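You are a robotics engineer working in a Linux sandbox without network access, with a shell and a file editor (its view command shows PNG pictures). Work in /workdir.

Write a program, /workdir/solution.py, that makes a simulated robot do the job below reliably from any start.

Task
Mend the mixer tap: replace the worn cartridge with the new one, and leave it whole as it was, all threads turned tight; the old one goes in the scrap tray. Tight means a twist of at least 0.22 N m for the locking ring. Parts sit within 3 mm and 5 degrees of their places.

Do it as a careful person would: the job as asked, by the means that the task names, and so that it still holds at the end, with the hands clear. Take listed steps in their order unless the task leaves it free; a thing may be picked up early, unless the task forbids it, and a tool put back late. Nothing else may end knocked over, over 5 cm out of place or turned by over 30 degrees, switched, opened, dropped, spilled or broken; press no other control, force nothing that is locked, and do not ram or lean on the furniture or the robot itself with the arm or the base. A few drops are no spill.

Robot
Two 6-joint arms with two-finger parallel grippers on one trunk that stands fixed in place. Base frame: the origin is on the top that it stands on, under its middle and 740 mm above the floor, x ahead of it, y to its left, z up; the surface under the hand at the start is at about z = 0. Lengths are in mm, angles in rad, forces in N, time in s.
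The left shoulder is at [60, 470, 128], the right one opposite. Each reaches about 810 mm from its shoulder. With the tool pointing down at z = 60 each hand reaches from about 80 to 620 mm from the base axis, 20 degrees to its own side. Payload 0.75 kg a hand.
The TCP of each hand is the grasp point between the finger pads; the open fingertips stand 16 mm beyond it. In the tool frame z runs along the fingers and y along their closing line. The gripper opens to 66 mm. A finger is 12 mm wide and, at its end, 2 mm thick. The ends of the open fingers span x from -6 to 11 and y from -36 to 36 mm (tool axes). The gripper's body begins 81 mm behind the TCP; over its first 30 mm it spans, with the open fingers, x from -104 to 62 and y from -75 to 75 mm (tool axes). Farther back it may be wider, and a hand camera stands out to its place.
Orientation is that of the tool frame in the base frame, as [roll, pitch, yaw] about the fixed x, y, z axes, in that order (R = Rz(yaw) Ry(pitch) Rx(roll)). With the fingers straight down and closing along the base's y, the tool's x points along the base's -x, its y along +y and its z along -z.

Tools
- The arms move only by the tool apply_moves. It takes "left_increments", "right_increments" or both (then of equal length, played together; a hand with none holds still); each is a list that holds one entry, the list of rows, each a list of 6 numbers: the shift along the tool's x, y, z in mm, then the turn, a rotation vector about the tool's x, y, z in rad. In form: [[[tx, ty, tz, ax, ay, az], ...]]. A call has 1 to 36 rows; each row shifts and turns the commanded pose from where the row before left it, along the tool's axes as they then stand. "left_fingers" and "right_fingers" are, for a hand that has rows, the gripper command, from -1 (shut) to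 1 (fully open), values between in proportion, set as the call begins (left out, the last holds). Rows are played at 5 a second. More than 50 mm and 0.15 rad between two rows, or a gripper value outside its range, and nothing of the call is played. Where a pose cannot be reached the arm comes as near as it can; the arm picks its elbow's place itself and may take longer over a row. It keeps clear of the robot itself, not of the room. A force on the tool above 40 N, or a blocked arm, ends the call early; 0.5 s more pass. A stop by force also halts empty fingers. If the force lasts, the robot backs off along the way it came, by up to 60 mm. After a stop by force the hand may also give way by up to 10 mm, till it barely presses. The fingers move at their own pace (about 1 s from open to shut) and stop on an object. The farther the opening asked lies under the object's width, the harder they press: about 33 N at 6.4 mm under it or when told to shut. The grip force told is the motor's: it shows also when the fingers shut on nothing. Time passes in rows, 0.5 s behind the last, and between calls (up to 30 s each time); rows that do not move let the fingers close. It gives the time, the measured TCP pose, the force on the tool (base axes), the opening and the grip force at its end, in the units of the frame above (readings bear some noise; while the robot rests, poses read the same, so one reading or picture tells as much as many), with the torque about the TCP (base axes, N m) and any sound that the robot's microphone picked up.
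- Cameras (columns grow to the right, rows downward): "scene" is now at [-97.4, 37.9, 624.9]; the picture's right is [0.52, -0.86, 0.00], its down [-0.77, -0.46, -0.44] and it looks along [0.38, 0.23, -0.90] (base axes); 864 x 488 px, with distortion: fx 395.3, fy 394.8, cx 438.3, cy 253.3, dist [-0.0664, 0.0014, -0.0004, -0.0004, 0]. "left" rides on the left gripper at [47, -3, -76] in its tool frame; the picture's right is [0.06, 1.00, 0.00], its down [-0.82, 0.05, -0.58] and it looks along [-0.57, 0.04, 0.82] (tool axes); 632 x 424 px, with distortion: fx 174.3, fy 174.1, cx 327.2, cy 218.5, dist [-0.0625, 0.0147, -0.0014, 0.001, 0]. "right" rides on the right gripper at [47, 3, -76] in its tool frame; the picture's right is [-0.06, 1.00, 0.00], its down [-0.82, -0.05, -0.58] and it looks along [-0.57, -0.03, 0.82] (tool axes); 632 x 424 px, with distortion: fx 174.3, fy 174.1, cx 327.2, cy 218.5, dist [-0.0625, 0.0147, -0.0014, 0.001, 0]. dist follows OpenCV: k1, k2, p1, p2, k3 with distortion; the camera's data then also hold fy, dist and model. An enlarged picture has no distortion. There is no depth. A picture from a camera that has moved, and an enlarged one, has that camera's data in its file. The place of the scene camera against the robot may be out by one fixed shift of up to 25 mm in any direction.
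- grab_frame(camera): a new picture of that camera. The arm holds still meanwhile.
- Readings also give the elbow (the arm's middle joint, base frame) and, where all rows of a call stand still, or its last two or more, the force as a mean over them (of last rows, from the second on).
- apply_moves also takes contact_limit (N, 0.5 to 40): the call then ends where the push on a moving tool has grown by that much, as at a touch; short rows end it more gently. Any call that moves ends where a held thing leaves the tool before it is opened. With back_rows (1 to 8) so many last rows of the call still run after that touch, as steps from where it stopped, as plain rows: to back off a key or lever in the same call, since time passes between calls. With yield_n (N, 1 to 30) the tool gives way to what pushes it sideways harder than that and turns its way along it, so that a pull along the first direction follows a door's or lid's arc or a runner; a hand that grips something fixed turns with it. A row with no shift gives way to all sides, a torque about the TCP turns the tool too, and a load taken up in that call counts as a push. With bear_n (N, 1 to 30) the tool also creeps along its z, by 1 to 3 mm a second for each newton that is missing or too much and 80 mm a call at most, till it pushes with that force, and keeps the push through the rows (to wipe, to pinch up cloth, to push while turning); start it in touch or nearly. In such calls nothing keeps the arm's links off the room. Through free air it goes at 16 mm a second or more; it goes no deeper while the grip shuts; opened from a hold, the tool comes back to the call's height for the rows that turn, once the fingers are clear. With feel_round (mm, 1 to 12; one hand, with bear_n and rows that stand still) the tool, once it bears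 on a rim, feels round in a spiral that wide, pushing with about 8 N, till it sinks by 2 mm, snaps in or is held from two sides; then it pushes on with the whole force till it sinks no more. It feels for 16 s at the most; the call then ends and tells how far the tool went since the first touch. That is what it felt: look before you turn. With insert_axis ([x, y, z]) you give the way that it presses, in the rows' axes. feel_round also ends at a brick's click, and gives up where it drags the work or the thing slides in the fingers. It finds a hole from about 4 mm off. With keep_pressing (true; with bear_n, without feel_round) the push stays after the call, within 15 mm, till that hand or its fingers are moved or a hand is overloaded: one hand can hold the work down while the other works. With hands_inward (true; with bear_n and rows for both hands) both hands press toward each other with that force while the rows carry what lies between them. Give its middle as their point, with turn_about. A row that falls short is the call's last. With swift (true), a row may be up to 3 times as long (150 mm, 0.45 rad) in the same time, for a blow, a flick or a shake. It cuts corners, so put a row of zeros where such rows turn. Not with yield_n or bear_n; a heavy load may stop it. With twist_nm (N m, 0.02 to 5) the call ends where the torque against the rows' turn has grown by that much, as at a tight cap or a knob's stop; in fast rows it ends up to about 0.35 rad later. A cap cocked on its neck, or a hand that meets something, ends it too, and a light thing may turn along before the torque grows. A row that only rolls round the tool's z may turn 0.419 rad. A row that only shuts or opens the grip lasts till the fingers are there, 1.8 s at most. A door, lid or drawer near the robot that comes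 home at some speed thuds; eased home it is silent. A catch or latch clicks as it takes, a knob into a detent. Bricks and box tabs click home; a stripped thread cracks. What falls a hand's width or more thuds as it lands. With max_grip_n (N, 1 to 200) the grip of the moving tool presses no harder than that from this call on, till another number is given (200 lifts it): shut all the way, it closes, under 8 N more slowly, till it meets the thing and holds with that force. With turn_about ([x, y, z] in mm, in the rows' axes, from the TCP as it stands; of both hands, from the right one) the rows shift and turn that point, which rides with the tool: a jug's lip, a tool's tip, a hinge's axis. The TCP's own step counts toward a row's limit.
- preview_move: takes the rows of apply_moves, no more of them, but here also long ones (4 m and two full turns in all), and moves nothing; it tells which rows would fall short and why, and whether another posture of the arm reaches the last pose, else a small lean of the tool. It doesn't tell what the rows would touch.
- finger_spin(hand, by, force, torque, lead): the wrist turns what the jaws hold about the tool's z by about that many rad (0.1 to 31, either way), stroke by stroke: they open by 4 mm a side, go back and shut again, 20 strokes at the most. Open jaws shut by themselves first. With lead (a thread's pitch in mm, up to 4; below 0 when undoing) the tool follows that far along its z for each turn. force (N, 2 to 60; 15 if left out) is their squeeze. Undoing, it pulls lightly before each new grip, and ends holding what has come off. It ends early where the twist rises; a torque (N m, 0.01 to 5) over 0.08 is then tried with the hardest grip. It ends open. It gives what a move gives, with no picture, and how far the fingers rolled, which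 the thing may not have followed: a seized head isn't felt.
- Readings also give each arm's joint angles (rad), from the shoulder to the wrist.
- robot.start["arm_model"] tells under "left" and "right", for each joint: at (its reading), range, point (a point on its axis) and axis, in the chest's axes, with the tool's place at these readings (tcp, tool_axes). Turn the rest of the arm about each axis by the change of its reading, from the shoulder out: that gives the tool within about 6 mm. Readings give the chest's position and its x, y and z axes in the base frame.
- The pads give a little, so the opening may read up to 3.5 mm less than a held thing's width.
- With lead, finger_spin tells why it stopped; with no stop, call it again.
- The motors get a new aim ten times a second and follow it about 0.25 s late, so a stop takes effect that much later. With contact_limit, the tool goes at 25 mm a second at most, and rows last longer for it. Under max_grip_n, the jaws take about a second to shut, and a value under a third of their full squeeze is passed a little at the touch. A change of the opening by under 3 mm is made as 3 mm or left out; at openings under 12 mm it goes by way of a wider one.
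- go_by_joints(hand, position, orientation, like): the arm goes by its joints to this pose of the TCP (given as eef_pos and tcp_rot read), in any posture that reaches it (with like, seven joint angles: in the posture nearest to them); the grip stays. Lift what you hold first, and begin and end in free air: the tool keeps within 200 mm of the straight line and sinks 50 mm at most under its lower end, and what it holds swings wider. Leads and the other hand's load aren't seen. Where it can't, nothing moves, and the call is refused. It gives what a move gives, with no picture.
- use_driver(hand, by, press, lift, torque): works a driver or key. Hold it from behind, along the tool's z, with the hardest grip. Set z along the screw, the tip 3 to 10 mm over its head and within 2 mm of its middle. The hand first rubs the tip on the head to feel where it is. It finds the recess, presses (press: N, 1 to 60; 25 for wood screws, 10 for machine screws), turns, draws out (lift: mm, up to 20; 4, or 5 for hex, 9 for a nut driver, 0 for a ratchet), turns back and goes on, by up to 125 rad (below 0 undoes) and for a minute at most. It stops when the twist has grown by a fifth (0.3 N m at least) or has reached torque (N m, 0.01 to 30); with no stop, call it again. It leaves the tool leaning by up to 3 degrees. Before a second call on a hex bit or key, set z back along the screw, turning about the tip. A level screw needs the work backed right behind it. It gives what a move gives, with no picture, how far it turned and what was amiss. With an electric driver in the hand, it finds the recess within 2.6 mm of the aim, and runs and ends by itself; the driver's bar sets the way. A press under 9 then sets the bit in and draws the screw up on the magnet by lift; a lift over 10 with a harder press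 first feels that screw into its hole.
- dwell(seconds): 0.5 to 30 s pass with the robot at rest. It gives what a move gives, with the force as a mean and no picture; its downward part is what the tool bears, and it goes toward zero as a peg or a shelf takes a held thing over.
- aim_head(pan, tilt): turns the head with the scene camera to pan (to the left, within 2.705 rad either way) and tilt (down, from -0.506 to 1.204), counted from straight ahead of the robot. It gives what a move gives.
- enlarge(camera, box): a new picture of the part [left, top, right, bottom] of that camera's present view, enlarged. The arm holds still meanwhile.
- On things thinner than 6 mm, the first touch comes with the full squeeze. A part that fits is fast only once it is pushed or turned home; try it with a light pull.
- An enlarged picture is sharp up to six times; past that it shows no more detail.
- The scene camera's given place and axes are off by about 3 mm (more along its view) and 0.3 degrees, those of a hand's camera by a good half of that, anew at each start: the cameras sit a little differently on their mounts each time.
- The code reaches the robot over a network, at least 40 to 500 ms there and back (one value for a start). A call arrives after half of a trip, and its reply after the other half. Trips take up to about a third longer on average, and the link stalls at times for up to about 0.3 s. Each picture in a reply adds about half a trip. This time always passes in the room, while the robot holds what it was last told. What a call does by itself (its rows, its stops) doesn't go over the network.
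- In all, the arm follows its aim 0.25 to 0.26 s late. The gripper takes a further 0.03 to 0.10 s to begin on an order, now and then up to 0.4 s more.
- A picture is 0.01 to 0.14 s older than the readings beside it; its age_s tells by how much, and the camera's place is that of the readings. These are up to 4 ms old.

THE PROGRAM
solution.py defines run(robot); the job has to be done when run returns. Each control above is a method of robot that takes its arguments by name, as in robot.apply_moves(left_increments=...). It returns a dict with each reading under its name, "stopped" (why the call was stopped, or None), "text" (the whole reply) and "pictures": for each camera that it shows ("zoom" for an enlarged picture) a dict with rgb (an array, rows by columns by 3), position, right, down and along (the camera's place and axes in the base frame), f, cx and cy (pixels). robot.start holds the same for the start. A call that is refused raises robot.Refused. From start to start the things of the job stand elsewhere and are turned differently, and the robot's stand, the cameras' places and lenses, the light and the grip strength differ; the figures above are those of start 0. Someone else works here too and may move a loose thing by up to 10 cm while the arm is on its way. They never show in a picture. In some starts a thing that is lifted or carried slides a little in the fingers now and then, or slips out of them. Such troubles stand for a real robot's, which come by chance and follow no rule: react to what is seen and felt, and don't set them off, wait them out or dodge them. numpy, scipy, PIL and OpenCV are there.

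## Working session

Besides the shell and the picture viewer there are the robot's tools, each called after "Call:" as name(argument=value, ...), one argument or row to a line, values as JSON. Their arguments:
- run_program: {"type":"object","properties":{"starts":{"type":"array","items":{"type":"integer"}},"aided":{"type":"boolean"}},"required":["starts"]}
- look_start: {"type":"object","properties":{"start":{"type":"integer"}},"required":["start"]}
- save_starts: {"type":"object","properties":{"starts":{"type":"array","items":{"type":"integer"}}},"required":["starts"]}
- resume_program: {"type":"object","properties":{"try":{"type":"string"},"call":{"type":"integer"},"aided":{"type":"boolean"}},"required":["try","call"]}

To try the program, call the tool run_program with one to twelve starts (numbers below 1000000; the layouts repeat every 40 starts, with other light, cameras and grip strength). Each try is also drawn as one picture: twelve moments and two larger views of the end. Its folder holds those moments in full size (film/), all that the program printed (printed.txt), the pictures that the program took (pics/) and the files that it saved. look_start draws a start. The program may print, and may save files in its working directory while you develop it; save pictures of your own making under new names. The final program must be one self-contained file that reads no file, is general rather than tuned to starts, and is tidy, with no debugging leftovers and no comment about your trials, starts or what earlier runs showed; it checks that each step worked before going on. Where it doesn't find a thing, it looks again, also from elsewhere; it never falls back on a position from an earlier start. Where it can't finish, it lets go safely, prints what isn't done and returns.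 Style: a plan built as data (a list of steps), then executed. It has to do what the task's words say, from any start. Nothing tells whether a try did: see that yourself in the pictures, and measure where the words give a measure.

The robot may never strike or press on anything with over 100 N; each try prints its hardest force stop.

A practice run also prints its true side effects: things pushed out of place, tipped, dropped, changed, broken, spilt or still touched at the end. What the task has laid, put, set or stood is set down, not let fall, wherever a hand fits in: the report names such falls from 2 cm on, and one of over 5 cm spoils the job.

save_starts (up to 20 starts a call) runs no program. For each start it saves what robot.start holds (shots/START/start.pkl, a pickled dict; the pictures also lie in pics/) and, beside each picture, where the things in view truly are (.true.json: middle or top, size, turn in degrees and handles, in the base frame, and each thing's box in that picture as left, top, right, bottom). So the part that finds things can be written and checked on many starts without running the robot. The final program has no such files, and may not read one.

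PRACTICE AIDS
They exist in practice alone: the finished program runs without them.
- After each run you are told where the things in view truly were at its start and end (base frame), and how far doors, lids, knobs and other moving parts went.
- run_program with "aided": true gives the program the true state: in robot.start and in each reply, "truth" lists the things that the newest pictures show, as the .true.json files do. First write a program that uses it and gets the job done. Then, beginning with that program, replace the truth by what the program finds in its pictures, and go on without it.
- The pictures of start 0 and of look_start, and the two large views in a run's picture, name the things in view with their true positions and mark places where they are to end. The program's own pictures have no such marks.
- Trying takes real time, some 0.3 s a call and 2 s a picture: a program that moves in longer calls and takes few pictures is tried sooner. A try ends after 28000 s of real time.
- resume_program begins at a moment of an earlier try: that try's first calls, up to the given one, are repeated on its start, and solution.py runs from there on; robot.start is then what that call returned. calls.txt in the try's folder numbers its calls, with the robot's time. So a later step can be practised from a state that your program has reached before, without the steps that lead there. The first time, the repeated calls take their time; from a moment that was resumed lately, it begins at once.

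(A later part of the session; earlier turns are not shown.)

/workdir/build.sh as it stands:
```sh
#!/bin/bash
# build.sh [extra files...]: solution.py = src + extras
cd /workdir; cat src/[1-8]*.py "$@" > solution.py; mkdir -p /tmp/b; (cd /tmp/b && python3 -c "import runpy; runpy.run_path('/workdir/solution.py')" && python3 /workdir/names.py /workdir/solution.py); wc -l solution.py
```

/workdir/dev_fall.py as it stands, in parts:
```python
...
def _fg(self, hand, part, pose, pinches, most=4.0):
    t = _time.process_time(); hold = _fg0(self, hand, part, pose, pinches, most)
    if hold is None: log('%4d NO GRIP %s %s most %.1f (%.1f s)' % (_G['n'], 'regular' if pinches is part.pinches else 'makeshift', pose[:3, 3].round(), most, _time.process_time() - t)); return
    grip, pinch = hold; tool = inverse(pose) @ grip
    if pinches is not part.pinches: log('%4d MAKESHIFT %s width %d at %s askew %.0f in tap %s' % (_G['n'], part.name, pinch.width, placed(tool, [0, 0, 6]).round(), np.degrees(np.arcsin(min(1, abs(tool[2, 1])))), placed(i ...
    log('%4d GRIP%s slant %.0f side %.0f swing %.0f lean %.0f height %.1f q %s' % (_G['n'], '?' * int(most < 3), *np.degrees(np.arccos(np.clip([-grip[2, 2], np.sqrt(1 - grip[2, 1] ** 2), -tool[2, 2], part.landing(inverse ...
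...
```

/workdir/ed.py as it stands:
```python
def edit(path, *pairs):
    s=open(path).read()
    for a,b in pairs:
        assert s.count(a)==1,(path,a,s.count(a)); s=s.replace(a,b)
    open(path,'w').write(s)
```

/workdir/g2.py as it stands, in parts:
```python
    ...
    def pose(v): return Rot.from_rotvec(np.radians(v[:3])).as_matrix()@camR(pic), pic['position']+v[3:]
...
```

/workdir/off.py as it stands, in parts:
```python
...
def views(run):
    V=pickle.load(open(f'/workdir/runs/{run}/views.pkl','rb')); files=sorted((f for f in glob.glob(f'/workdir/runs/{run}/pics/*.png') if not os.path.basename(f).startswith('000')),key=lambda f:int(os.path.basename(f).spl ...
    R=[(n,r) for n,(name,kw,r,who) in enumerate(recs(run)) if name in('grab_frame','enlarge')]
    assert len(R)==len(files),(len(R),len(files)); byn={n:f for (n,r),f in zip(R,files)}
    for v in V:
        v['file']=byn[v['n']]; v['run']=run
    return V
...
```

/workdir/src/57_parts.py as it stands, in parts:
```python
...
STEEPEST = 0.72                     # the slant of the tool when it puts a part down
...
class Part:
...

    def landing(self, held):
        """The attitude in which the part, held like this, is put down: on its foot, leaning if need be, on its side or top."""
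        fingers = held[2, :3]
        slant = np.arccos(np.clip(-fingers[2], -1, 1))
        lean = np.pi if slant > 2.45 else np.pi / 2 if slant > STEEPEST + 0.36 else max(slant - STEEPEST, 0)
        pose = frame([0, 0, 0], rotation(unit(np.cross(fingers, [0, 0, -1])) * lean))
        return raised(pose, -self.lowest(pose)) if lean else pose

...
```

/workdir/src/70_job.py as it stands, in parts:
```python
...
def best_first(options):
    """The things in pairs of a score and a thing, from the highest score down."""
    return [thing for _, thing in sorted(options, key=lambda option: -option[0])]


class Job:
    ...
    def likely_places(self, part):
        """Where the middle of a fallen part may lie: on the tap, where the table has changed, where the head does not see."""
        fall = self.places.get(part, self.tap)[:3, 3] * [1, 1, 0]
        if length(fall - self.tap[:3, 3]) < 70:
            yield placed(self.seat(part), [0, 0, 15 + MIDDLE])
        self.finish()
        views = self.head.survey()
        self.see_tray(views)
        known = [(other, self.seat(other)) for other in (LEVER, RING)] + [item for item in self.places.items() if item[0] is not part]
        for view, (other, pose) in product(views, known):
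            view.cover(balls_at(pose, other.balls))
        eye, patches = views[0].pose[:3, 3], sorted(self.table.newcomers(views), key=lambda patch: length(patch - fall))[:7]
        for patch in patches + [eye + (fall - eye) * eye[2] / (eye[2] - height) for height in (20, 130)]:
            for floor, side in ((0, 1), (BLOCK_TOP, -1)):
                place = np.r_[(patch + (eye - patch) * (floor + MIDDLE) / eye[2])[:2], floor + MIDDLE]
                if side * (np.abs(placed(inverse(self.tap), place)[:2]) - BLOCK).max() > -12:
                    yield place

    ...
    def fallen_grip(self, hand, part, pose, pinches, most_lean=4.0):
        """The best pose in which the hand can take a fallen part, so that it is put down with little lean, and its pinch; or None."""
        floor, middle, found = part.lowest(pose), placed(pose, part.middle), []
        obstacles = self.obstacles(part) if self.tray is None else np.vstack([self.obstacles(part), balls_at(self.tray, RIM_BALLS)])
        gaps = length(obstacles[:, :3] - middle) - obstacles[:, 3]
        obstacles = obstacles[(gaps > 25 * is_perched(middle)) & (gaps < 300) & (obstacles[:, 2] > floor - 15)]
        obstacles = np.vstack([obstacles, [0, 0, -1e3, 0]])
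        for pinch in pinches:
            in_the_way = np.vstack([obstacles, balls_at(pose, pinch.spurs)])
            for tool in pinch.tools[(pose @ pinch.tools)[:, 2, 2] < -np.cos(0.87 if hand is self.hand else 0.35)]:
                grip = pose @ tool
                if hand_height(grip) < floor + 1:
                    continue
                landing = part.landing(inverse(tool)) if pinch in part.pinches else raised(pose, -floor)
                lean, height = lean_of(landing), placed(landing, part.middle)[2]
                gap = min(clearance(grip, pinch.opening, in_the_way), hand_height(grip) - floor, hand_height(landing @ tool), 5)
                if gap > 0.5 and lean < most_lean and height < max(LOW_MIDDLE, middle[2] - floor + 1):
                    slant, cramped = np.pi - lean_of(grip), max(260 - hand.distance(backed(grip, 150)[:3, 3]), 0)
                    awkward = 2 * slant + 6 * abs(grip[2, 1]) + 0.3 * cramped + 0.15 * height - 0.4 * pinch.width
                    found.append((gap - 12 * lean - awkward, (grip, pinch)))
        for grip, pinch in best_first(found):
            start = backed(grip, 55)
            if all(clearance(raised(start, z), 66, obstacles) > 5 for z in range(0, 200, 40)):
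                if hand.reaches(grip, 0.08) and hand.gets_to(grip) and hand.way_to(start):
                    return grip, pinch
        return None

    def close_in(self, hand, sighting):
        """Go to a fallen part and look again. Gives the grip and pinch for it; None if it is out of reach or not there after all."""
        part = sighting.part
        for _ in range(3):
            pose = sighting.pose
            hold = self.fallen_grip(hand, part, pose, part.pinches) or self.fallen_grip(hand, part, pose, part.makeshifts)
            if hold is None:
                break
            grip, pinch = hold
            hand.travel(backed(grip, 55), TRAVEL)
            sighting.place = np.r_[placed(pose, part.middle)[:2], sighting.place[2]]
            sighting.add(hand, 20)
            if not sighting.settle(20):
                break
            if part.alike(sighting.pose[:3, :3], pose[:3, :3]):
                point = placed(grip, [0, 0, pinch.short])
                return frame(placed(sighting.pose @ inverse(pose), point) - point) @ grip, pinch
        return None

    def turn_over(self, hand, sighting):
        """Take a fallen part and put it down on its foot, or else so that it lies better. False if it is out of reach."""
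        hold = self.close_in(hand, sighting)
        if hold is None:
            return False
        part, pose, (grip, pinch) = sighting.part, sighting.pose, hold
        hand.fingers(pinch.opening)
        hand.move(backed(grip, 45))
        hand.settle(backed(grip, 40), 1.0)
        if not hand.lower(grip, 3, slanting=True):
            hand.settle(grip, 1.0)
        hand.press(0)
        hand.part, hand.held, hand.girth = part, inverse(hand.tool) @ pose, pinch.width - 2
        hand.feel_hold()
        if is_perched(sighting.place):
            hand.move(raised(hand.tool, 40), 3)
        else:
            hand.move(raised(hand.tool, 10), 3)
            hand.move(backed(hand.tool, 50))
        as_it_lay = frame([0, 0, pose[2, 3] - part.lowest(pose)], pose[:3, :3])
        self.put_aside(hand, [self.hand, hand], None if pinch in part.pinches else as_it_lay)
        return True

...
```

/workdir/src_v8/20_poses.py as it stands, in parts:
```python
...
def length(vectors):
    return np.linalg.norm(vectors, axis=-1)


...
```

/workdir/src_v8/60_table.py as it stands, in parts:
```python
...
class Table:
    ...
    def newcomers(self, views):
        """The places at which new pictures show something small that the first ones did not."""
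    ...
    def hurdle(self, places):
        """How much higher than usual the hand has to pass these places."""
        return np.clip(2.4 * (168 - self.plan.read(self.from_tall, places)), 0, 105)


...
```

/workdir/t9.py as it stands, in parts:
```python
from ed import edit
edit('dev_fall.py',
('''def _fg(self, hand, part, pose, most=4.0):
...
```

```bash
cd /workdir; cat ed.py; python3 - <<'E'
from ed import edit
edit('src/57_parts.py',
('''    def landing(self, held):
        """The attitude in which the part, held like this, is put down: on its foot, leaning if need be, on its side or top."""
        fingers = held[2, :3]
        slant = np.arccos(np.clip(-fingers[2], -1, 1))
        lean = np.pi if slant > 2.45 else np.pi / 2 if slant > STEEPEST + 0.36 else max(slant - STEEPEST, 0)
''','''    def landing(self, held, lean=None):
        """The attitude in which the part, held like this, is put down: on its foot, leaning if need be, on its side or top."""
        fingers = held[2, :3]
        if lean is None:
            slant = np.arccos(np.clip(-fingers[2], -1, 1))
            lean = np.pi if slant > 2.45 else np.pi / 2 if slant > STEEPEST + 0.36 else max(slant - STEEPEST, 0)
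'''))
edit('src/70_job.py',
('''        """The best pose in which the hand can take a fallen part, so that it is put down with little lean, and its pinch; or None."""''',
 '''        """The best grip for a fallen part, with its pinch and the lean with which the part is then put down; or None."""'''),
('''(gap - 12 * lean - awkward, (grip, pinch)))
        for grip, pinch in best_first(found):''','''(gap - 12 * lean - awkward, (grip, pinch, lean)))
        for grip, pinch, lean in best_first(found):'''),
('''                    return grip, pinch
''','''                    return grip, pinch, lean
'''),
('''Gives the grip and pinch for it; None''','''Gives grip, pinch and lean; None'''),
('''            grip, pinch = hold
''','''            grip, pinch, lean = hold
'''),
('''point) - point) @ grip, pinch
''','''point) - point) @ grip, pinch, lean
'''),
('''part, pose, (grip, pinch) = sighting''','''part, pose, (grip, pinch, lean) = sighting'''),
('''None if pinch in part.pinches else as_it_lay)''','''part.landing(hand.held, lean) if pinch in part.pinches else as_it_lay)'''),
('''        eye, patches = views[0].pose[:3, 3], sorted(self.table.newcomers(views), key=lambda patch: length(patch - fall))[:7]
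''','''        patches = [patch for patch in self.table.newcomers(views) if length(patch - fall) < 300 or not self.table.hurdle(patch)]
        eye, patches = views[0].pose[:3, 3], sorted(patches, key=lambda patch: length(patch - fall))[:7]
'''))
edit('dev_fall.py',('grip, pinch = hold;','grip, pinch, _ = hold;'))
E
diff -r src_v8 src | head -300; cat src/20_poses.py | grep -n "def lean_of" -A4; cat dev_slip.py
```

```text
def edit(path, *pairs):
    s=open(path).read()
    for a,b in pairs:
        assert s.count(a)==1,(path,a,s.count(a)); s=s.replace(a,b)
    open(path,'w').write(s)
diff -r src_v8/30_hand.py src/30_hand.py
128a129
>         self.girth = 0.0                # how wide that is between the fingers
261,262c262,263
<         """Joint angles for going up to height, across round the camera post, and down to the goal."""
<         start, final = self.tool, self.true.solve(goal)
---
>         """Joint angles for going up to height, taking the goal's slant, crossing round the camera post and going down."""
>         start, wrist, final = self.tool, np.clip(self.angles[5], -3, 3), self.true.solve(goal)
267,268c268,272
<         path = [self._posture(at_height(start, z), self.angles[5]) for z in spaced(start[2, 3], first, 30)]
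<         count = int(max(length(there - here) / 30, abs(last - first) / 30, abs(final[5] - self.angles[5]) / 0.135)) + 1
---
>         hinge, swing = unit(np.cross(start[:3, 2], goal[:3, 2])), np.arccos(min(start[:3, 2] @ goal[:3, 2], 1))
>         poses = [at_height(start, z) for z in spaced(start[2, 3], first, 30)]
>         poses += [frame([*here, first], rotation(hinge * angle) @ start[:3, :3]) for angle in spaced(0, swing, 0.12)[:-1]]
>         path = [self._posture(pose, wrist) for pose in poses]
>         count = int(max(length(there - here) / 30, abs(last - first) / 30, abs(final[5] - wrist) / 0.135)) + 1
275c279
<             path.append(self._posture(pose, self.angles[5] + (final[5] - self.angles[5]) * share))
---
>             path.append(self._posture(pose, wrist + (final[5] - wrist) * share))
380c384
<         return self.fingers(0) > 0.7 * self.part.width
---
>         return self.fingers(0) > 0.7 * self.girth
diff -r src_v8/57_parts.py src/57_parts.py
3a4,28
> LOW_MIDDLE = 41.0                   # a part that is put down with its middle higher than this is on its end
> NO_BALLS = np.zeros((0, 4))
> 
> 
> class Pinch:
>     """A way to take a fallen part where it is that wide: at one of some points, closing along one of some lines, clear of spurs."""
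> 
>     short = 6.0                     # of the point, the tool stops
> 
>     def __init__(self, width, points, closing_lines, spurs=NO_BALLS):
>         self.width, self.opening, self.spurs = width, min(width + 30, 66), spurs
>         y = unit(np.vstack([closing_lines, np.negative(closing_lines)]))
>         x = unit(np.cross(y, [0.001, 0, 1]))
>         frames = [frame(point, axes) for point, axes in product(points, np.dstack([x, y, np.cross(x, y)]))]
>         swings = [backed(frame([0, 0, 0], rotation([0, swing, 0])), self.short) for swing in span(3.15, 0.1)]
>         self.tools = (np.array(frames)[:, None] @ swings).reshape(-1, 4, 4)
> 
> 
> def on_axis(*heights):
>     return [[0, 0, height] for height in heights]
> 
> 
> def across(*slopes):
>     """Lines across a part's axis, in all directions and with these slopes."""
>     return [[np.cos(yaw), np.sin(yaw), slope] for yaw, slope in product(np.radians(range(0, 180, 10)), slopes)]
14c39
<     they are seen. It is then held at one of its waists, clear of its spurs.
---
>     they are seen. It is then taken in one of its pinches. Where none has room, a makeshift serves to move it.
19c44
<     corners, flanks, spurs = NO_EDGES, [], np.zeros((0, 4))
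---
>     corners, flanks, spurs = NO_EDGES, [], NO_BALLS
44c69
<     def landing(self, held):
---
>     def landing(self, held, lean=None):
47,48c72,74
<         slant = np.arccos(np.clip(-fingers[2], -1, 1))
<         lean = np.pi if slant > 2.45 else np.pi / 2 if slant > STEEPEST + 0.36 else max(slant - STEEPEST, 0)
---
>         if lean is None:
>             slant = np.arccos(np.clip(-fingers[2], -1, 1))
>             lean = np.pi if slant > 2.45 else np.pi / 2 if slant > STEEPEST + 0.36 else max(slant - STEEPEST, 0)
70c96
<     seat, height, radius, clear = 155, 45, 22.5, 34
---
>     seat, height, radius, clear = 155, 45, 22.5, 35
77c103
<     middle, waists, sides = [25, 0, 25], [8, 12, 17], [(22.2, 0, 16), (21.3, 16, 33)]
---
>     middle, sides = [25, 0, 25], [(22.2, 0, 16), (21.3, 16, 33)]
81a108,111
>     hub = balls([0, 0, 15], [0, 0, 20], 23)
>     pinches = [Pinch(45, on_axis(8, 12, 17), across(0), spurs)]
>     makeshifts = [Pinch(45, on_axis(12), across(0), spurs), Pinch(35, on_axis(17.5), [[0, 0, 1]], spurs),
>                   Pinch(18, np.linspace(*arm, 7)[2:5], [[0, 1, 0]], hub), Pinch(5, np.linspace(*arm, 7)[2:5], [[-0.18, 0, 1]], hub)]
106c136
<     middle, waists, sides = [0, 0, 12.5], [7, 12, 17], [(26.6, 0, 22.7)]
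---
>     middle, sides = [0, 0, 12.5], [(26.6, 0, 22.7)]
108a139
>     pinches, makeshifts = [Pinch(53, on_axis(7, 12, 17), across(0))], [Pinch(25, on_axis(12.5), [[0, 0, 1]])]
116c147
<     middle, waists, sides = [0, 0, 30], [22, 51], [(17.5, 1, 37), (11.05, 38, 49), (4.9, 50, 66)]
---
>     middle, sides = [0, 0, 30], [(17.5, 1, 37), (11.05, 38, 49), (4.9, 50, 66)]
117a149,150
>     pinches = [Pinch(35, on_axis(22), across(0)), Pinch(22, on_axis(51), across(0))]
>     makeshifts = [Pinch(35, on_axis(19), across(-0.55, -0.27, 0.27, 0.55))]
diff -r src_v8/70_job.py src/70_job.py
23c23
<         self.fallen = set()         # those of them that may not stand on their feet
---
>         self.fallen = set()         # those of them that may not stand on their feet, ready to be picked
160c160,161
<                     found.append((gap - part.tilt_cost * abs(tilt) - abs(wrist) - 6 * part.blindness(yaw), grip))
---
>                     useless = part is LEVER and not self.seats(part, inverse(grip) @ pose)
>                     found.append((gap - part.tilt_cost * abs(tilt) - abs(wrist) - 6 * part.blindness(yaw) - 15 * useless, grip))
190c191
<     def stance(self, hand, part, held, places):
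---
>     def stance(self, hand, part, held, places, landing=None):
192c193
<         obstacles, landing = self.obstacles(part), part.landing(held)
---
>         obstacles, landing = self.obstacles(part), part.landing(held) if landing is None else landing
207c208
<                 if hand.gets_to(pose @ inverse(held)) and (not lying or self.fallen_grip(self.hand, part, pose, lean - 0.5) is not None):
---
>                 if hand.gets_to(pose @ inverse(held)) and (not lying or self.fallen_grip(self.hand, part, pose, part.pinches, lean - 0.5)):
214a216,224
>     def seats(self, part, held):
>         """The poses on the tap to which the hand can bring a part that it holds like this."""
>         if part is RING:
>             yaws = [self.yaw_on_tap(STROKE) - yaw_of(inverse(held))] if held[2, 2] < -0.992 else []
>         else:
>             yaws = [0] if part is LEVER else [0, np.pi]
>         seats = [self.seat(part) @ upright([0, 0, 0], yaw) for yaw in yaws]
>         return [seat for seat in seats if all(self.hand.reaches(raised(seat, z) @ inverse(held)) for z in (0, part.clear / 2 - 2.5))]
> 
236c246
<                 hand.held = inverse(hand.tool) @ pose
---
>                 hand.held, hand.girth = inverse(hand.tool) @ pose, part.width
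255c265
<         """Stand the carried part, which hangs over a pose, there."""
---
>         """Stand the carried part, which hangs over a pose, there. One that counts as fallen is left however it lands."""
259c269,272
<         if not hand.lower(raised(pose, -doubt - 2) @ inverse(hand.held), 2) or (hand.tool @ hand.held)[2, 3] > pose[2, 3] + doubt - 2:
---
>         swings = length(inverse(hand.held)[:2, 3]) > 30         # held by its arm, the lever gives way and no touch is felt
>         touched = hand.lower(raised(pose, -4 if swings else -doubt - 2) @ inverse(hand.held), 2)
>         if part not in self.fallen and (not touched or (hand.tool @ hand.held)[2, 3] > pose[2, 3] + doubt - 2):
>             self.fallen.add(part)
265,266c278,279
<     def put_aside(self, hand, hands):
<         pose = self.stance(hand, hand.part, hand.held, self.parking(hand.part, hands))
---
>     def put_aside(self, hand, hands, landing=None):
>         pose = self.stance(hand, hand.part, hand.held, self.parking(hand.part, hands), landing)
311,312c324,325
<             else:
<                 self.pick(hand, part)
---
>             elif not self.pick(hand, part) and not any(self.can_take(each, part) for each in (hand, other)):
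>                 self.fallen.add(part)
386,391c399,407
<     def bring_over(self, part, gap):
<         """Fetch a part and hold it exactly that far above its seat. Gives the tool's pose for the seated part."""
<         hand = self.hand
<         self.fetch(hand, part)
<         if part is RING:
<             yaws = [self.yaw_on_tap(STROKE) - yaw_of(inverse(hand.held))] if hand.held[2, 2] < -0.992 else []
---
>     def bring_over(self, part):
>         """Fetch a part and hold it exactly over its seat, just clear of the tap. Gives the tool's pose for the seated part."""
>         hand, gap = self.hand, part.clear - 5
>         for _ in range(3):
>             self.fetch(hand, part)
>             seats = self.seats(part, hand.held)
>             if seats:
>                 break
>             self.put_aside(hand, [hand])
393,396d408
<             yaws = [0] if part is LEVER else [0, np.pi]
<         seats = [self.seat(part) @ upright([0, 0, 0], yaw) for yaw in yaws]
<         seats = [seat for seat in seats if all(hand.reaches(raised(seat, z) @ inverse(hand.held)) for z in (0, gap / 2))]
<         if not seats:
468c480,481
<         eye, patches = views[0].pose[:3, 3], sorted(self.table.newcomers(views), key=lambda patch: length(patch - fall))[:7]
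---
>         patches = [patch for patch in self.table.newcomers(views) if length(patch - fall) < 300 or not self.table.hurdle(patch)]
>         eye, patches = views[0].pose[:3, 3], sorted(patches, key=lambda patch: length(patch - fall))[:7]
494,495c507,508
<     def fallen_grip(self, hand, part, pose, most_lean=4.0):
<         """The best pose in which the hand can take a fallen part, so that it is put down with little lean; or None."""
---
>     def fallen_grip(self, hand, part, pose, pinches, most_lean=4.0):
>         """The best grip for a fallen part, with its pinch and the lean with which the part is then put down; or None."""
500,513c513,527
<         obstacles = np.vstack([obstacles, balls_at(pose, part.spurs), [0, 0, -1e3, 0]])
<         for waist, yaw, swing in product(part.waists, span(np.pi, 0.175), span(3.15, 0.1)):
<             tool = backed(pointing_down([0, 0, waist], yaw) @ frame([0, 0, 0], rotation([0, swing, 0])), 6)
<             grip = pose @ tool
<             slant = np.pi - lean_of(grip)
<             if slant > (0.87 if hand is self.hand else 0.35) or hand_height(grip) < floor + 1:
<                 continue
<             landing = part.landing(inverse(tool))
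<             gap = min(clearance(grip, 66, obstacles), hand_height(grip) - floor, hand_height(landing @ tool), 5)
<             lean, cramped = lean_of(landing), max(260 - hand.distance(backed(grip, 150)[:3, 3]), 0)
<             if gap > 0.5 and lean < most_lean:
<                 awkward = 2 * slant + 6 * abs(grip[2, 1]) + 0.3 * cramped + 0.1 * (placed(landing, part.middle)[2] + (waist > 40) * waist)
<                 found.append((gap - 12 * lean - awkward, grip))
<         for grip in best_first(found):
---
>         obstacles = np.vstack([obstacles, [0, 0, -1e3, 0]])
>         for pinch in pinches:
>             in_the_way = np.vstack([obstacles, balls_at(pose, pinch.spurs)])
>             for tool in pinch.tools[(pose @ pinch.tools)[:, 2, 2] < -np.cos(0.87 if hand is self.hand else 0.35)]:
>                 grip = pose @ tool
>                 if hand_height(grip) < floor + 1:
>                     continue
>                 landing = part.landing(inverse(tool)) if pinch in part.pinches else raised(pose, -floor)
>                 lean, height = lean_of(landing), placed(landing, part.middle)[2]
>                 gap = min(clearance(grip, pinch.opening, in_the_way), hand_height(grip) - floor, hand_height(landing @ tool), 5)
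>                 if gap > 0.5 and lean < most_lean and height < max(LOW_MIDDLE, middle[2] - floor + 1):
>                     slant, cramped = np.pi - lean_of(grip), max(260 - hand.distance(backed(grip, 150)[:3, 3]), 0)
>                     awkward = 2 * slant + 6 * abs(grip[2, 1]) + 0.3 * cramped + 0.15 * height - 0.4 * pinch.width
>                     found.append((gap - 12 * lean - awkward, (grip, pinch, lean)))
>         for grip, pinch, lean in best_first(found):
517c531
<                     return grip
---
>                     return grip, pinch, lean
521c535
<         """Go to a fallen part and look again. Gives the grip for it; None if it is out of reach or not there after all."""
---
>         """Go to a fallen part and look again. Gives grip, pinch and lean; None if it is out of reach or not there after all."""
525,526c539,540
<             grip = self.fallen_grip(hand, part, pose)
<             if grip is None:
---
>             hold = self.fallen_grip(hand, part, pose, part.pinches) or self.fallen_grip(hand, part, pose, part.makeshifts)
>             if hold is None:
527a542
>             grip, pinch, lean = hold
534c549,550
<                 return frame(placed(sighting.pose, [0, 0, part.waists[0]]) - placed(pose, [0, 0, part.waists[0]])) @ grip
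---
>                 point = placed(grip, [0, 0, pinch.short])
>                 return frame(placed(sighting.pose @ inverse(pose), point) - point) @ grip, pinch, lean
538,540c554,556
<         """Take a fallen part and put it down on its foot, or else on its side in a better place. False if it is out of reach."""
<         part, grip = sighting.part, self.close_in(hand, sighting)
<         if grip is None:
---
>         """Take a fallen part and put it down on its foot, or else so that it lies better. False if it is out of reach."""
>         hold = self.close_in(hand, sighting)
>         if hold is None:
541a558,559
>         part, pose, (grip, pinch, lean) = sighting.part, sighting.pose, hold
>         hand.fingers(pinch.opening)
547c565
<         hand.part, hand.held = part, inverse(hand.tool) @ sighting.pose
---
>         hand.part, hand.held, hand.girth = part, inverse(hand.tool) @ pose, pinch.width - 2
554c572,573
<         self.put_aside(hand, [self.hand, hand])
---
>         as_it_lay = frame([0, 0, pose[2, 3] - part.lowest(pose)], pose[:3, :3])
>         self.put_aside(hand, [self.hand, hand], part.landing(hand.held, lean) if pinch in part.pinches else as_it_lay)
559c578
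<         for _ in range(5):
---
>         for _ in range(7):
564c583,584
<                     return self.fallen.remove(part)
---
>                     if self.can_take(hand, part):
>                         return self.fallen.remove(part)
664c684
<         tool = self.bring_over(NEW, 38)
---
>         tool = self.bring_over(NEW)
676c696
<             tool, rise = self.bring_over(RING, 55), THREAD
---
>             tool, rise = self.bring_over(RING), THREAD
686c706
<         tool = self.bring_over(LEVER, 30)
---
>         tool = self.bring_over(LEVER)
66:def lean_of(pose):
67-    return np.arccos(np.clip(pose[2, 2], -1, 1))
68-
69-
70-def wrapped(angle, period=2 * np.pi):

# ================= development: let parts fall shortly after they are lifted, to practise the recovery
_rng = np.random.default_rng(int(_time.time() * 1000) % 100000)
_S = {'part': None, 'done': 0}
_follow0 = Hand.follow
def _follow(self, path):
    who = _who(); job = _G['job']
    if self.part is None: _S['part'] = None
    elif _S['part'] is not self.part:
        at_tap = length((self.tool - job.tap)[:2, 3]) < 20
        _S['part'], _S['from'] = self.part, self.tool[:3, 3].copy()
        _S['at'] = _rng.uniform(12, 75) if _rng.random() < (0.75 if at_tap else 0.3) and 'turn_over' not in who and not _S.get((self.part.name, at_tap)) else 1e9
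        _S[(self.part.name, at_tap)] = True
    if self.part is not None:
        for k, angles in enumerate(path):
            if length(self.true.forward(angles)[:3, 3] - _S['from']) > _S['at']:
                _S['at'] = 1e9; _follow0(self, path[:k + 1]); log('DROP', self.part.name, self.tool[:3, 3], 'after', length(self.tool[:3, 3] - _S['from']))
                self.fingers(self.width + 6); self.fingers(0); self.stopped = 'left the tool'
                if self.holds(): return _follow0(self, path[k:])
                self.feel_hold()
    return _follow0(self, path)
Hand.follow = _follow
```

```bash
cd /workdir; ./build.sh dev_tail.py dev_fall.py dev_slip.py
```

```text
2395 solution.py
```

Call:
run_program(
  starts=[280,283,286,289,292,295,298,301],
  aided=true,
)

```text
start 280: the program ran to its end; ended at 1262 s after 894 calls; force stops 0; side effects: none; picture: runs/044_start280/film.png
truly, at the start (base frame, mm): new cartridge middle [401.0, 157.0, 34.0], turned 57.0 degrees; locking ring middle [320.0, 20.0, 141.0], turned -90.0 degrees; tap lever middle [320.0, 58.0, 177.0], turned -90.0 degrees; tray top [227.0, 398.0, 4.0], turned -119.0 degrees; scrap tray middle [227.0, 398.0, 13.0], turned -119.0 degrees; leaflet middle [577.0, 167.0, 133.0], turned -85.0 degrees
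truly, at the end (base frame, mm): new cartridge middle [320.0, 20.0, 146.0], turned -91.0 degrees; locking ring middle [320.0, 20.0, 141.0], turned 34.0 degrees; tap lever middle [320.0, 58.0, 177.0], turned -90.0 degrees; worn cartridge middle [224.0, 410.0, 38.0], turned -40.0 degrees; tray top [230.0, 399.0, 4.0], turned -119.0 degrees; scrap tray middle [230.0, 399.0, 13.0], turned -119.0 degrees; shelf stud box middle [110.0, 670.0, 14.0], turned -172.0 degrees
Trouble: the lever slipped out.
Trouble: the locking ring slipped out.
Trouble: the worn cartridge slipped out.
Trouble: the new cartridge slipped out.
Trouble: the new cartridge does not sit right.
The tap is mended.
calls 894 clock 1262.4 real 1029 MB 387

start 283: the program ran to its end; ended at 687 s after 510 calls; force stops 0; side effects: none; picture: runs/044_start283/film.png
truly, at the start (base frame, mm): new cartridge middle [165.0, 53.0, 34.0], turned -118.0 degrees; locking ring middle [320.0, 20.0, 141.0], turned -90.0 degrees; tap lever middle [320.0, 58.0, 177.0], turned -90.0 degrees; tray top [161.0, 272.0, 4.0], turned 89.0 degrees; scrap tray middle [161.0, 272.0, 13.0], turned 89.0 degrees; leaflet middle [552.0, 92.0, 133.0], turned -72.0 degrees
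truly, at the end (base frame, mm): new cartridge middle [319.0, 20.0, 146.0], turned -90.0 degrees; locking ring middle [320.0, 20.0, 141.0], turned 178.0 degrees; tap lever middle [320.0, 58.0, 177.0], turned -89.0 degrees; worn cartridge middle [163.0, 277.0, 38.0], turned -85.0 degrees; tray top [161.0, 272.0, 4.0], turned 89.0 degrees; scrap tray middle [161.0, 272.0, 13.0], turned 89.0 degrees; shelf stud box middle [110.0, 670.0, 14.0], turned -172.0 degrees
Trouble: the lever slipped out.
Trouble: the lever slipped out.
The tap is mended.
calls 510 clock 686.5 real 545 MB 329

start 286: the program ran to its end; ended at 805 s after 450 calls; force stops 0; side effects: mx worn was dropped, not set down; picture: runs/044_start286/film.png
truly, at the start (base frame, mm): new cartridge middle [169.0, 197.0, 34.0], turned 134.0 degrees; locking ring middle [320.0, 20.0, 141.0], turned -90.0 degrees; tap lever middle [320.0, 58.0, 177.0], turned -90.0 degrees; tray top [310.0, 290.0, 4.0], turned -55.0 degrees; scrap tray middle [310.0, 290.0, 13.0], turned -55.0 degrees
truly, at the end (base frame, mm): new cartridge middle [169.0, 197.0, 34.0], turned 134.0 degrees; locking ring middle [57.0, 223.0, 12.0], turned -94.0 degrees; tap lever middle [107.0, 78.0, 23.0], turned -9.0 degrees; worn cartridge middle [423.0, 41.0, 18.0], turned 167.0 degrees; tray top [310.0, 290.0, 4.0], turned -55.0 degrees; scrap tray middle [310.0, 290.0, 13.0], turned -55.0 degrees; shelf stud box middle [110.0, 670.0, 14.0], turned -172.0 degrees
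Trouble: the lever slipped out.
Trouble: the worn cartridge slipped out.
Trouble: the worn cartridge has fallen where it cannot be seen or reached.
Trouble: the worn cartridge has fallen where it cannot be seen or reached.
Trouble: the worn cartridge slipped out.
Not done: pull the worn cartridge out and put it in the scrap tray; put the new cartridge in; screw the locking ring tight; push the lever on; take the hands away.
calls 450 clock 804.7 real 643 MB 411

start 289: the program ran to its end; ended at 1300 s after 851 calls; force stops 0; side effects: none; picture: runs/044_start289/film.png
truly, at the start (base frame, mm): new cartridge middle [60.0, 233.0, 34.0], turned -3.0 degrees; locking ring middle [170.0, -30.0, 141.0], turned -90.0 degrees; tap lever middle [170.0, 8.0, 177.0], turned -90.0 degrees; tray top [217.0, 315.0, 4.0], turned -71.0 degrees; scrap tray middle [217.0, 315.0, 13.0], turned -71.0 degrees
truly, at the end (base frame, mm): new cartridge middle [170.0, -29.0, 146.0], turned 90.0 degrees; locking ring middle [170.0, -30.0, 141.0], turned -163.0 degrees; tap lever middle [170.0, 8.0, 177.0], turned -90.0 degrees; worn cartridge middle [212.0, 328.0, 38.0], turned -43.0 degrees; tray top [217.0, 315.0, 4.0], turned -71.0 degrees; scrap tray middle [217.0, 315.0, 13.0], turned -71.0 degrees
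Trouble: the lever slipped out.
The tap is mended.
calls 851 clock 1300.2 real 1054 MB 380

start 292: the program ran to its end; ended at 574 s after 309 calls; force stops 0; side effects: mx lever on the floor; picture: runs/044_start292/film.png
truly, at the start (base frame, mm): new cartridge middle [163.0, 41.0, 34.0], turned 60.0 degrees; locking ring middle [80.0, 180.0, 141.0], turned 90.0 degrees; tap lever middle [80.0, 142.0, 177.0], turned 90.0 degrees; tray top [79.0, -175.0, 4.0], turned 92.0 degrees; shelf stud box middle [290.0, -470.0, 14.0], turned 8.0 degrees
truly, at the end (base frame, mm): new cartridge middle [163.0, 41.0, 34.0], turned 60.0 degrees; locking ring middle [80.0, 180.0, 141.0], turned 90.0 degrees; tap lever middle [1414.0, 486.0, -723.0], turned -179.0 degrees; worn cartridge middle [80.0, 180.0, 146.0], turned 90.0 degrees; tray top [79.0, -175.0, 4.0], turned 92.0 degrees; shelf stud box middle [290.0, -470.0, 14.0], turned 8.0 degrees
Trouble: the lever slipped out.
Trouble: the lever has fallen where it cannot be seen or reached.
Trouble: the lever has fallen where it cannot be seen or reached.
Trouble: the lever has fallen where it cannot be seen or reached.
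Not done: pull the lever off and put it aside; unscrew the locking ring and put it aside; pull the worn cartridge out and put it in the scrap tray; put the new cartridge in; screw the locking ring tight; push the lever on; take the hands away.
calls 309 clock 574.2 real 522 MB 338

start 295: the program ran to its end; ended at 997 s after 850 calls; force stops 0; side effects: none; picture: runs/044_start295/film.png
truly, at the start (base frame, mm): new cartridge middle [165.0, 11.0, 34.0], turned 34.0 degrees; locking ring middle [80.0, 180.0, 141.0], turned 90.0 degrees; tap lever middle [80.0, 142.0, 177.0], turned 90.0 degrees; tray top [192.0, -138.0, 4.0], turned 87.0 degrees; shelf stud box middle [290.0, -470.0, 14.0], turned 8.0 degrees
truly, at the end (base frame, mm): new cartridge middle [79.0, 180.0, 146.0], turned -90.0 degrees; locking ring middle [80.0, 180.0, 141.0], turned -56.0 degrees; tap lever middle [81.0, 142.0, 177.0], turned 91.0 degrees; worn cartridge middle [189.0, -142.0, 38.0], turned 6.0 degrees; tray top [192.0, -138.0, 4.0], turned 87.0 degrees; shelf stud box middle [290.0, -470.0, 14.0], turned 8.0 degrees; scrap tray middle [192.0, -138.0, 13.0], turned 87.0 degrees
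Trouble: the locking ring slipped out.
Trouble: the worn cartridge slipped out.
Trouble: the new cartridge slipped out.
The tap is mended.
calls 850 clock 996.5 real 841 MB 394

start 298: the program ran to its end; ended at 758 s after 382 calls; force stops 0; side effects: none; picture: runs/044_start298/film.png
truly, at the start (base frame, mm): new cartridge middle [240.0, 222.0, 34.0], turned 131.0 degrees; locking ring middle [320.0, 20.0, 141.0], turned -90.0 degrees; tap lever middle [320.0, 58.0, 177.0], turned -90.0 degrees; tray top [224.0, 399.0, 4.0], turned -115.0 degrees; scrap tray middle [224.0, 399.0, 13.0], turned -115.0 degrees
truly, at the end (base frame, mm): new cartridge middle [240.0, 222.0, 34.0], turned 131.0 degrees; locking ring middle [407.0, 208.0, 12.0], turned -118.0 degrees; tap lever middle [147.0, 187.0, 23.0], turned -100.0 degrees; worn cartridge middle [320.0, 19.0, 146.0], turned -90.0 degrees; tray top [224.0, 399.0, 4.0], turned -115.0 degrees; scrap tray middle [224.0, 399.0, 13.0], turned -115.0 degrees; shelf stud box middle [110.0, 670.0, 14.0], turned -172.0 degrees
Trouble: the lever slipped out.
Trouble: the locking ring slipped out.
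Trouble: the locking ring has fallen where it cannot be seen or reached.
Trouble: the locking ring has fallen where it cannot be seen or reached.
Trouble: the locking ring has fallen where it cannot be seen or reached.
Not done: unscrew the locking ring and put it aside; pull the worn cartridge out and put it in the scrap tray; put the new cartridge in; screw the locking ring tight; push the lever on; take the hands away.
calls 382 clock 758.0 real 634 MB 392

start 301: the program ran to its end; ended at 1016 s after 607 calls; force stops 0; side effects: mx worn is still touched; mx worn was dropped, not set down; picture: runs/044_start301/film.png
truly, at the start (base frame, mm): new cartridge middle [35.0, 250.0, 34.0], turned 56.0 degrees; locking ring middle [170.0, -30.0, 141.0], turned -90.0 degrees; tap lever middle [170.0, 8.0, 177.0], turned -90.0 degrees; tray top [146.0, 249.0, 4.0], turned -103.0 degrees; scrap tray middle [146.0, 249.0, 13.0], turned -103.0 degrees
truly, at the end (base frame, mm): new cartridge middle [35.0, 250.0, 34.0], turned 56.0 degrees; locking ring middle [303.0, 246.0, 12.0], turned -26.0 degrees; tap lever middle [-76.0, 228.0, 23.0], turned -93.0 degrees; worn cartridge middle [76.0, 4.0, 32.0], turned -76.0 degrees; tray top [146.0, 249.0, 4.0], turned -103.0 degrees; scrap tray middle [146.0, 249.0, 13.0], turned -103.0 degrees
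Trouble: the lever slipped out.
Trouble: the locking ring slipped out.
Trouble: the worn cartridge slipped out.
Trouble: the worn cartridge has fallen where it cannot be seen or reached.
Trouble: the worn cartridge has fallen where it cannot be seen or reached.
Trouble: the worn cartridge has fallen where it cannot be seen or reached.
Not done: pull the worn cartridge out and put it in the scrap tray; put the new cartridge in; screw the locking ring tight; push the lever on; take the hands away.
calls 607 clock 1016.3 real 945 MB 466
```

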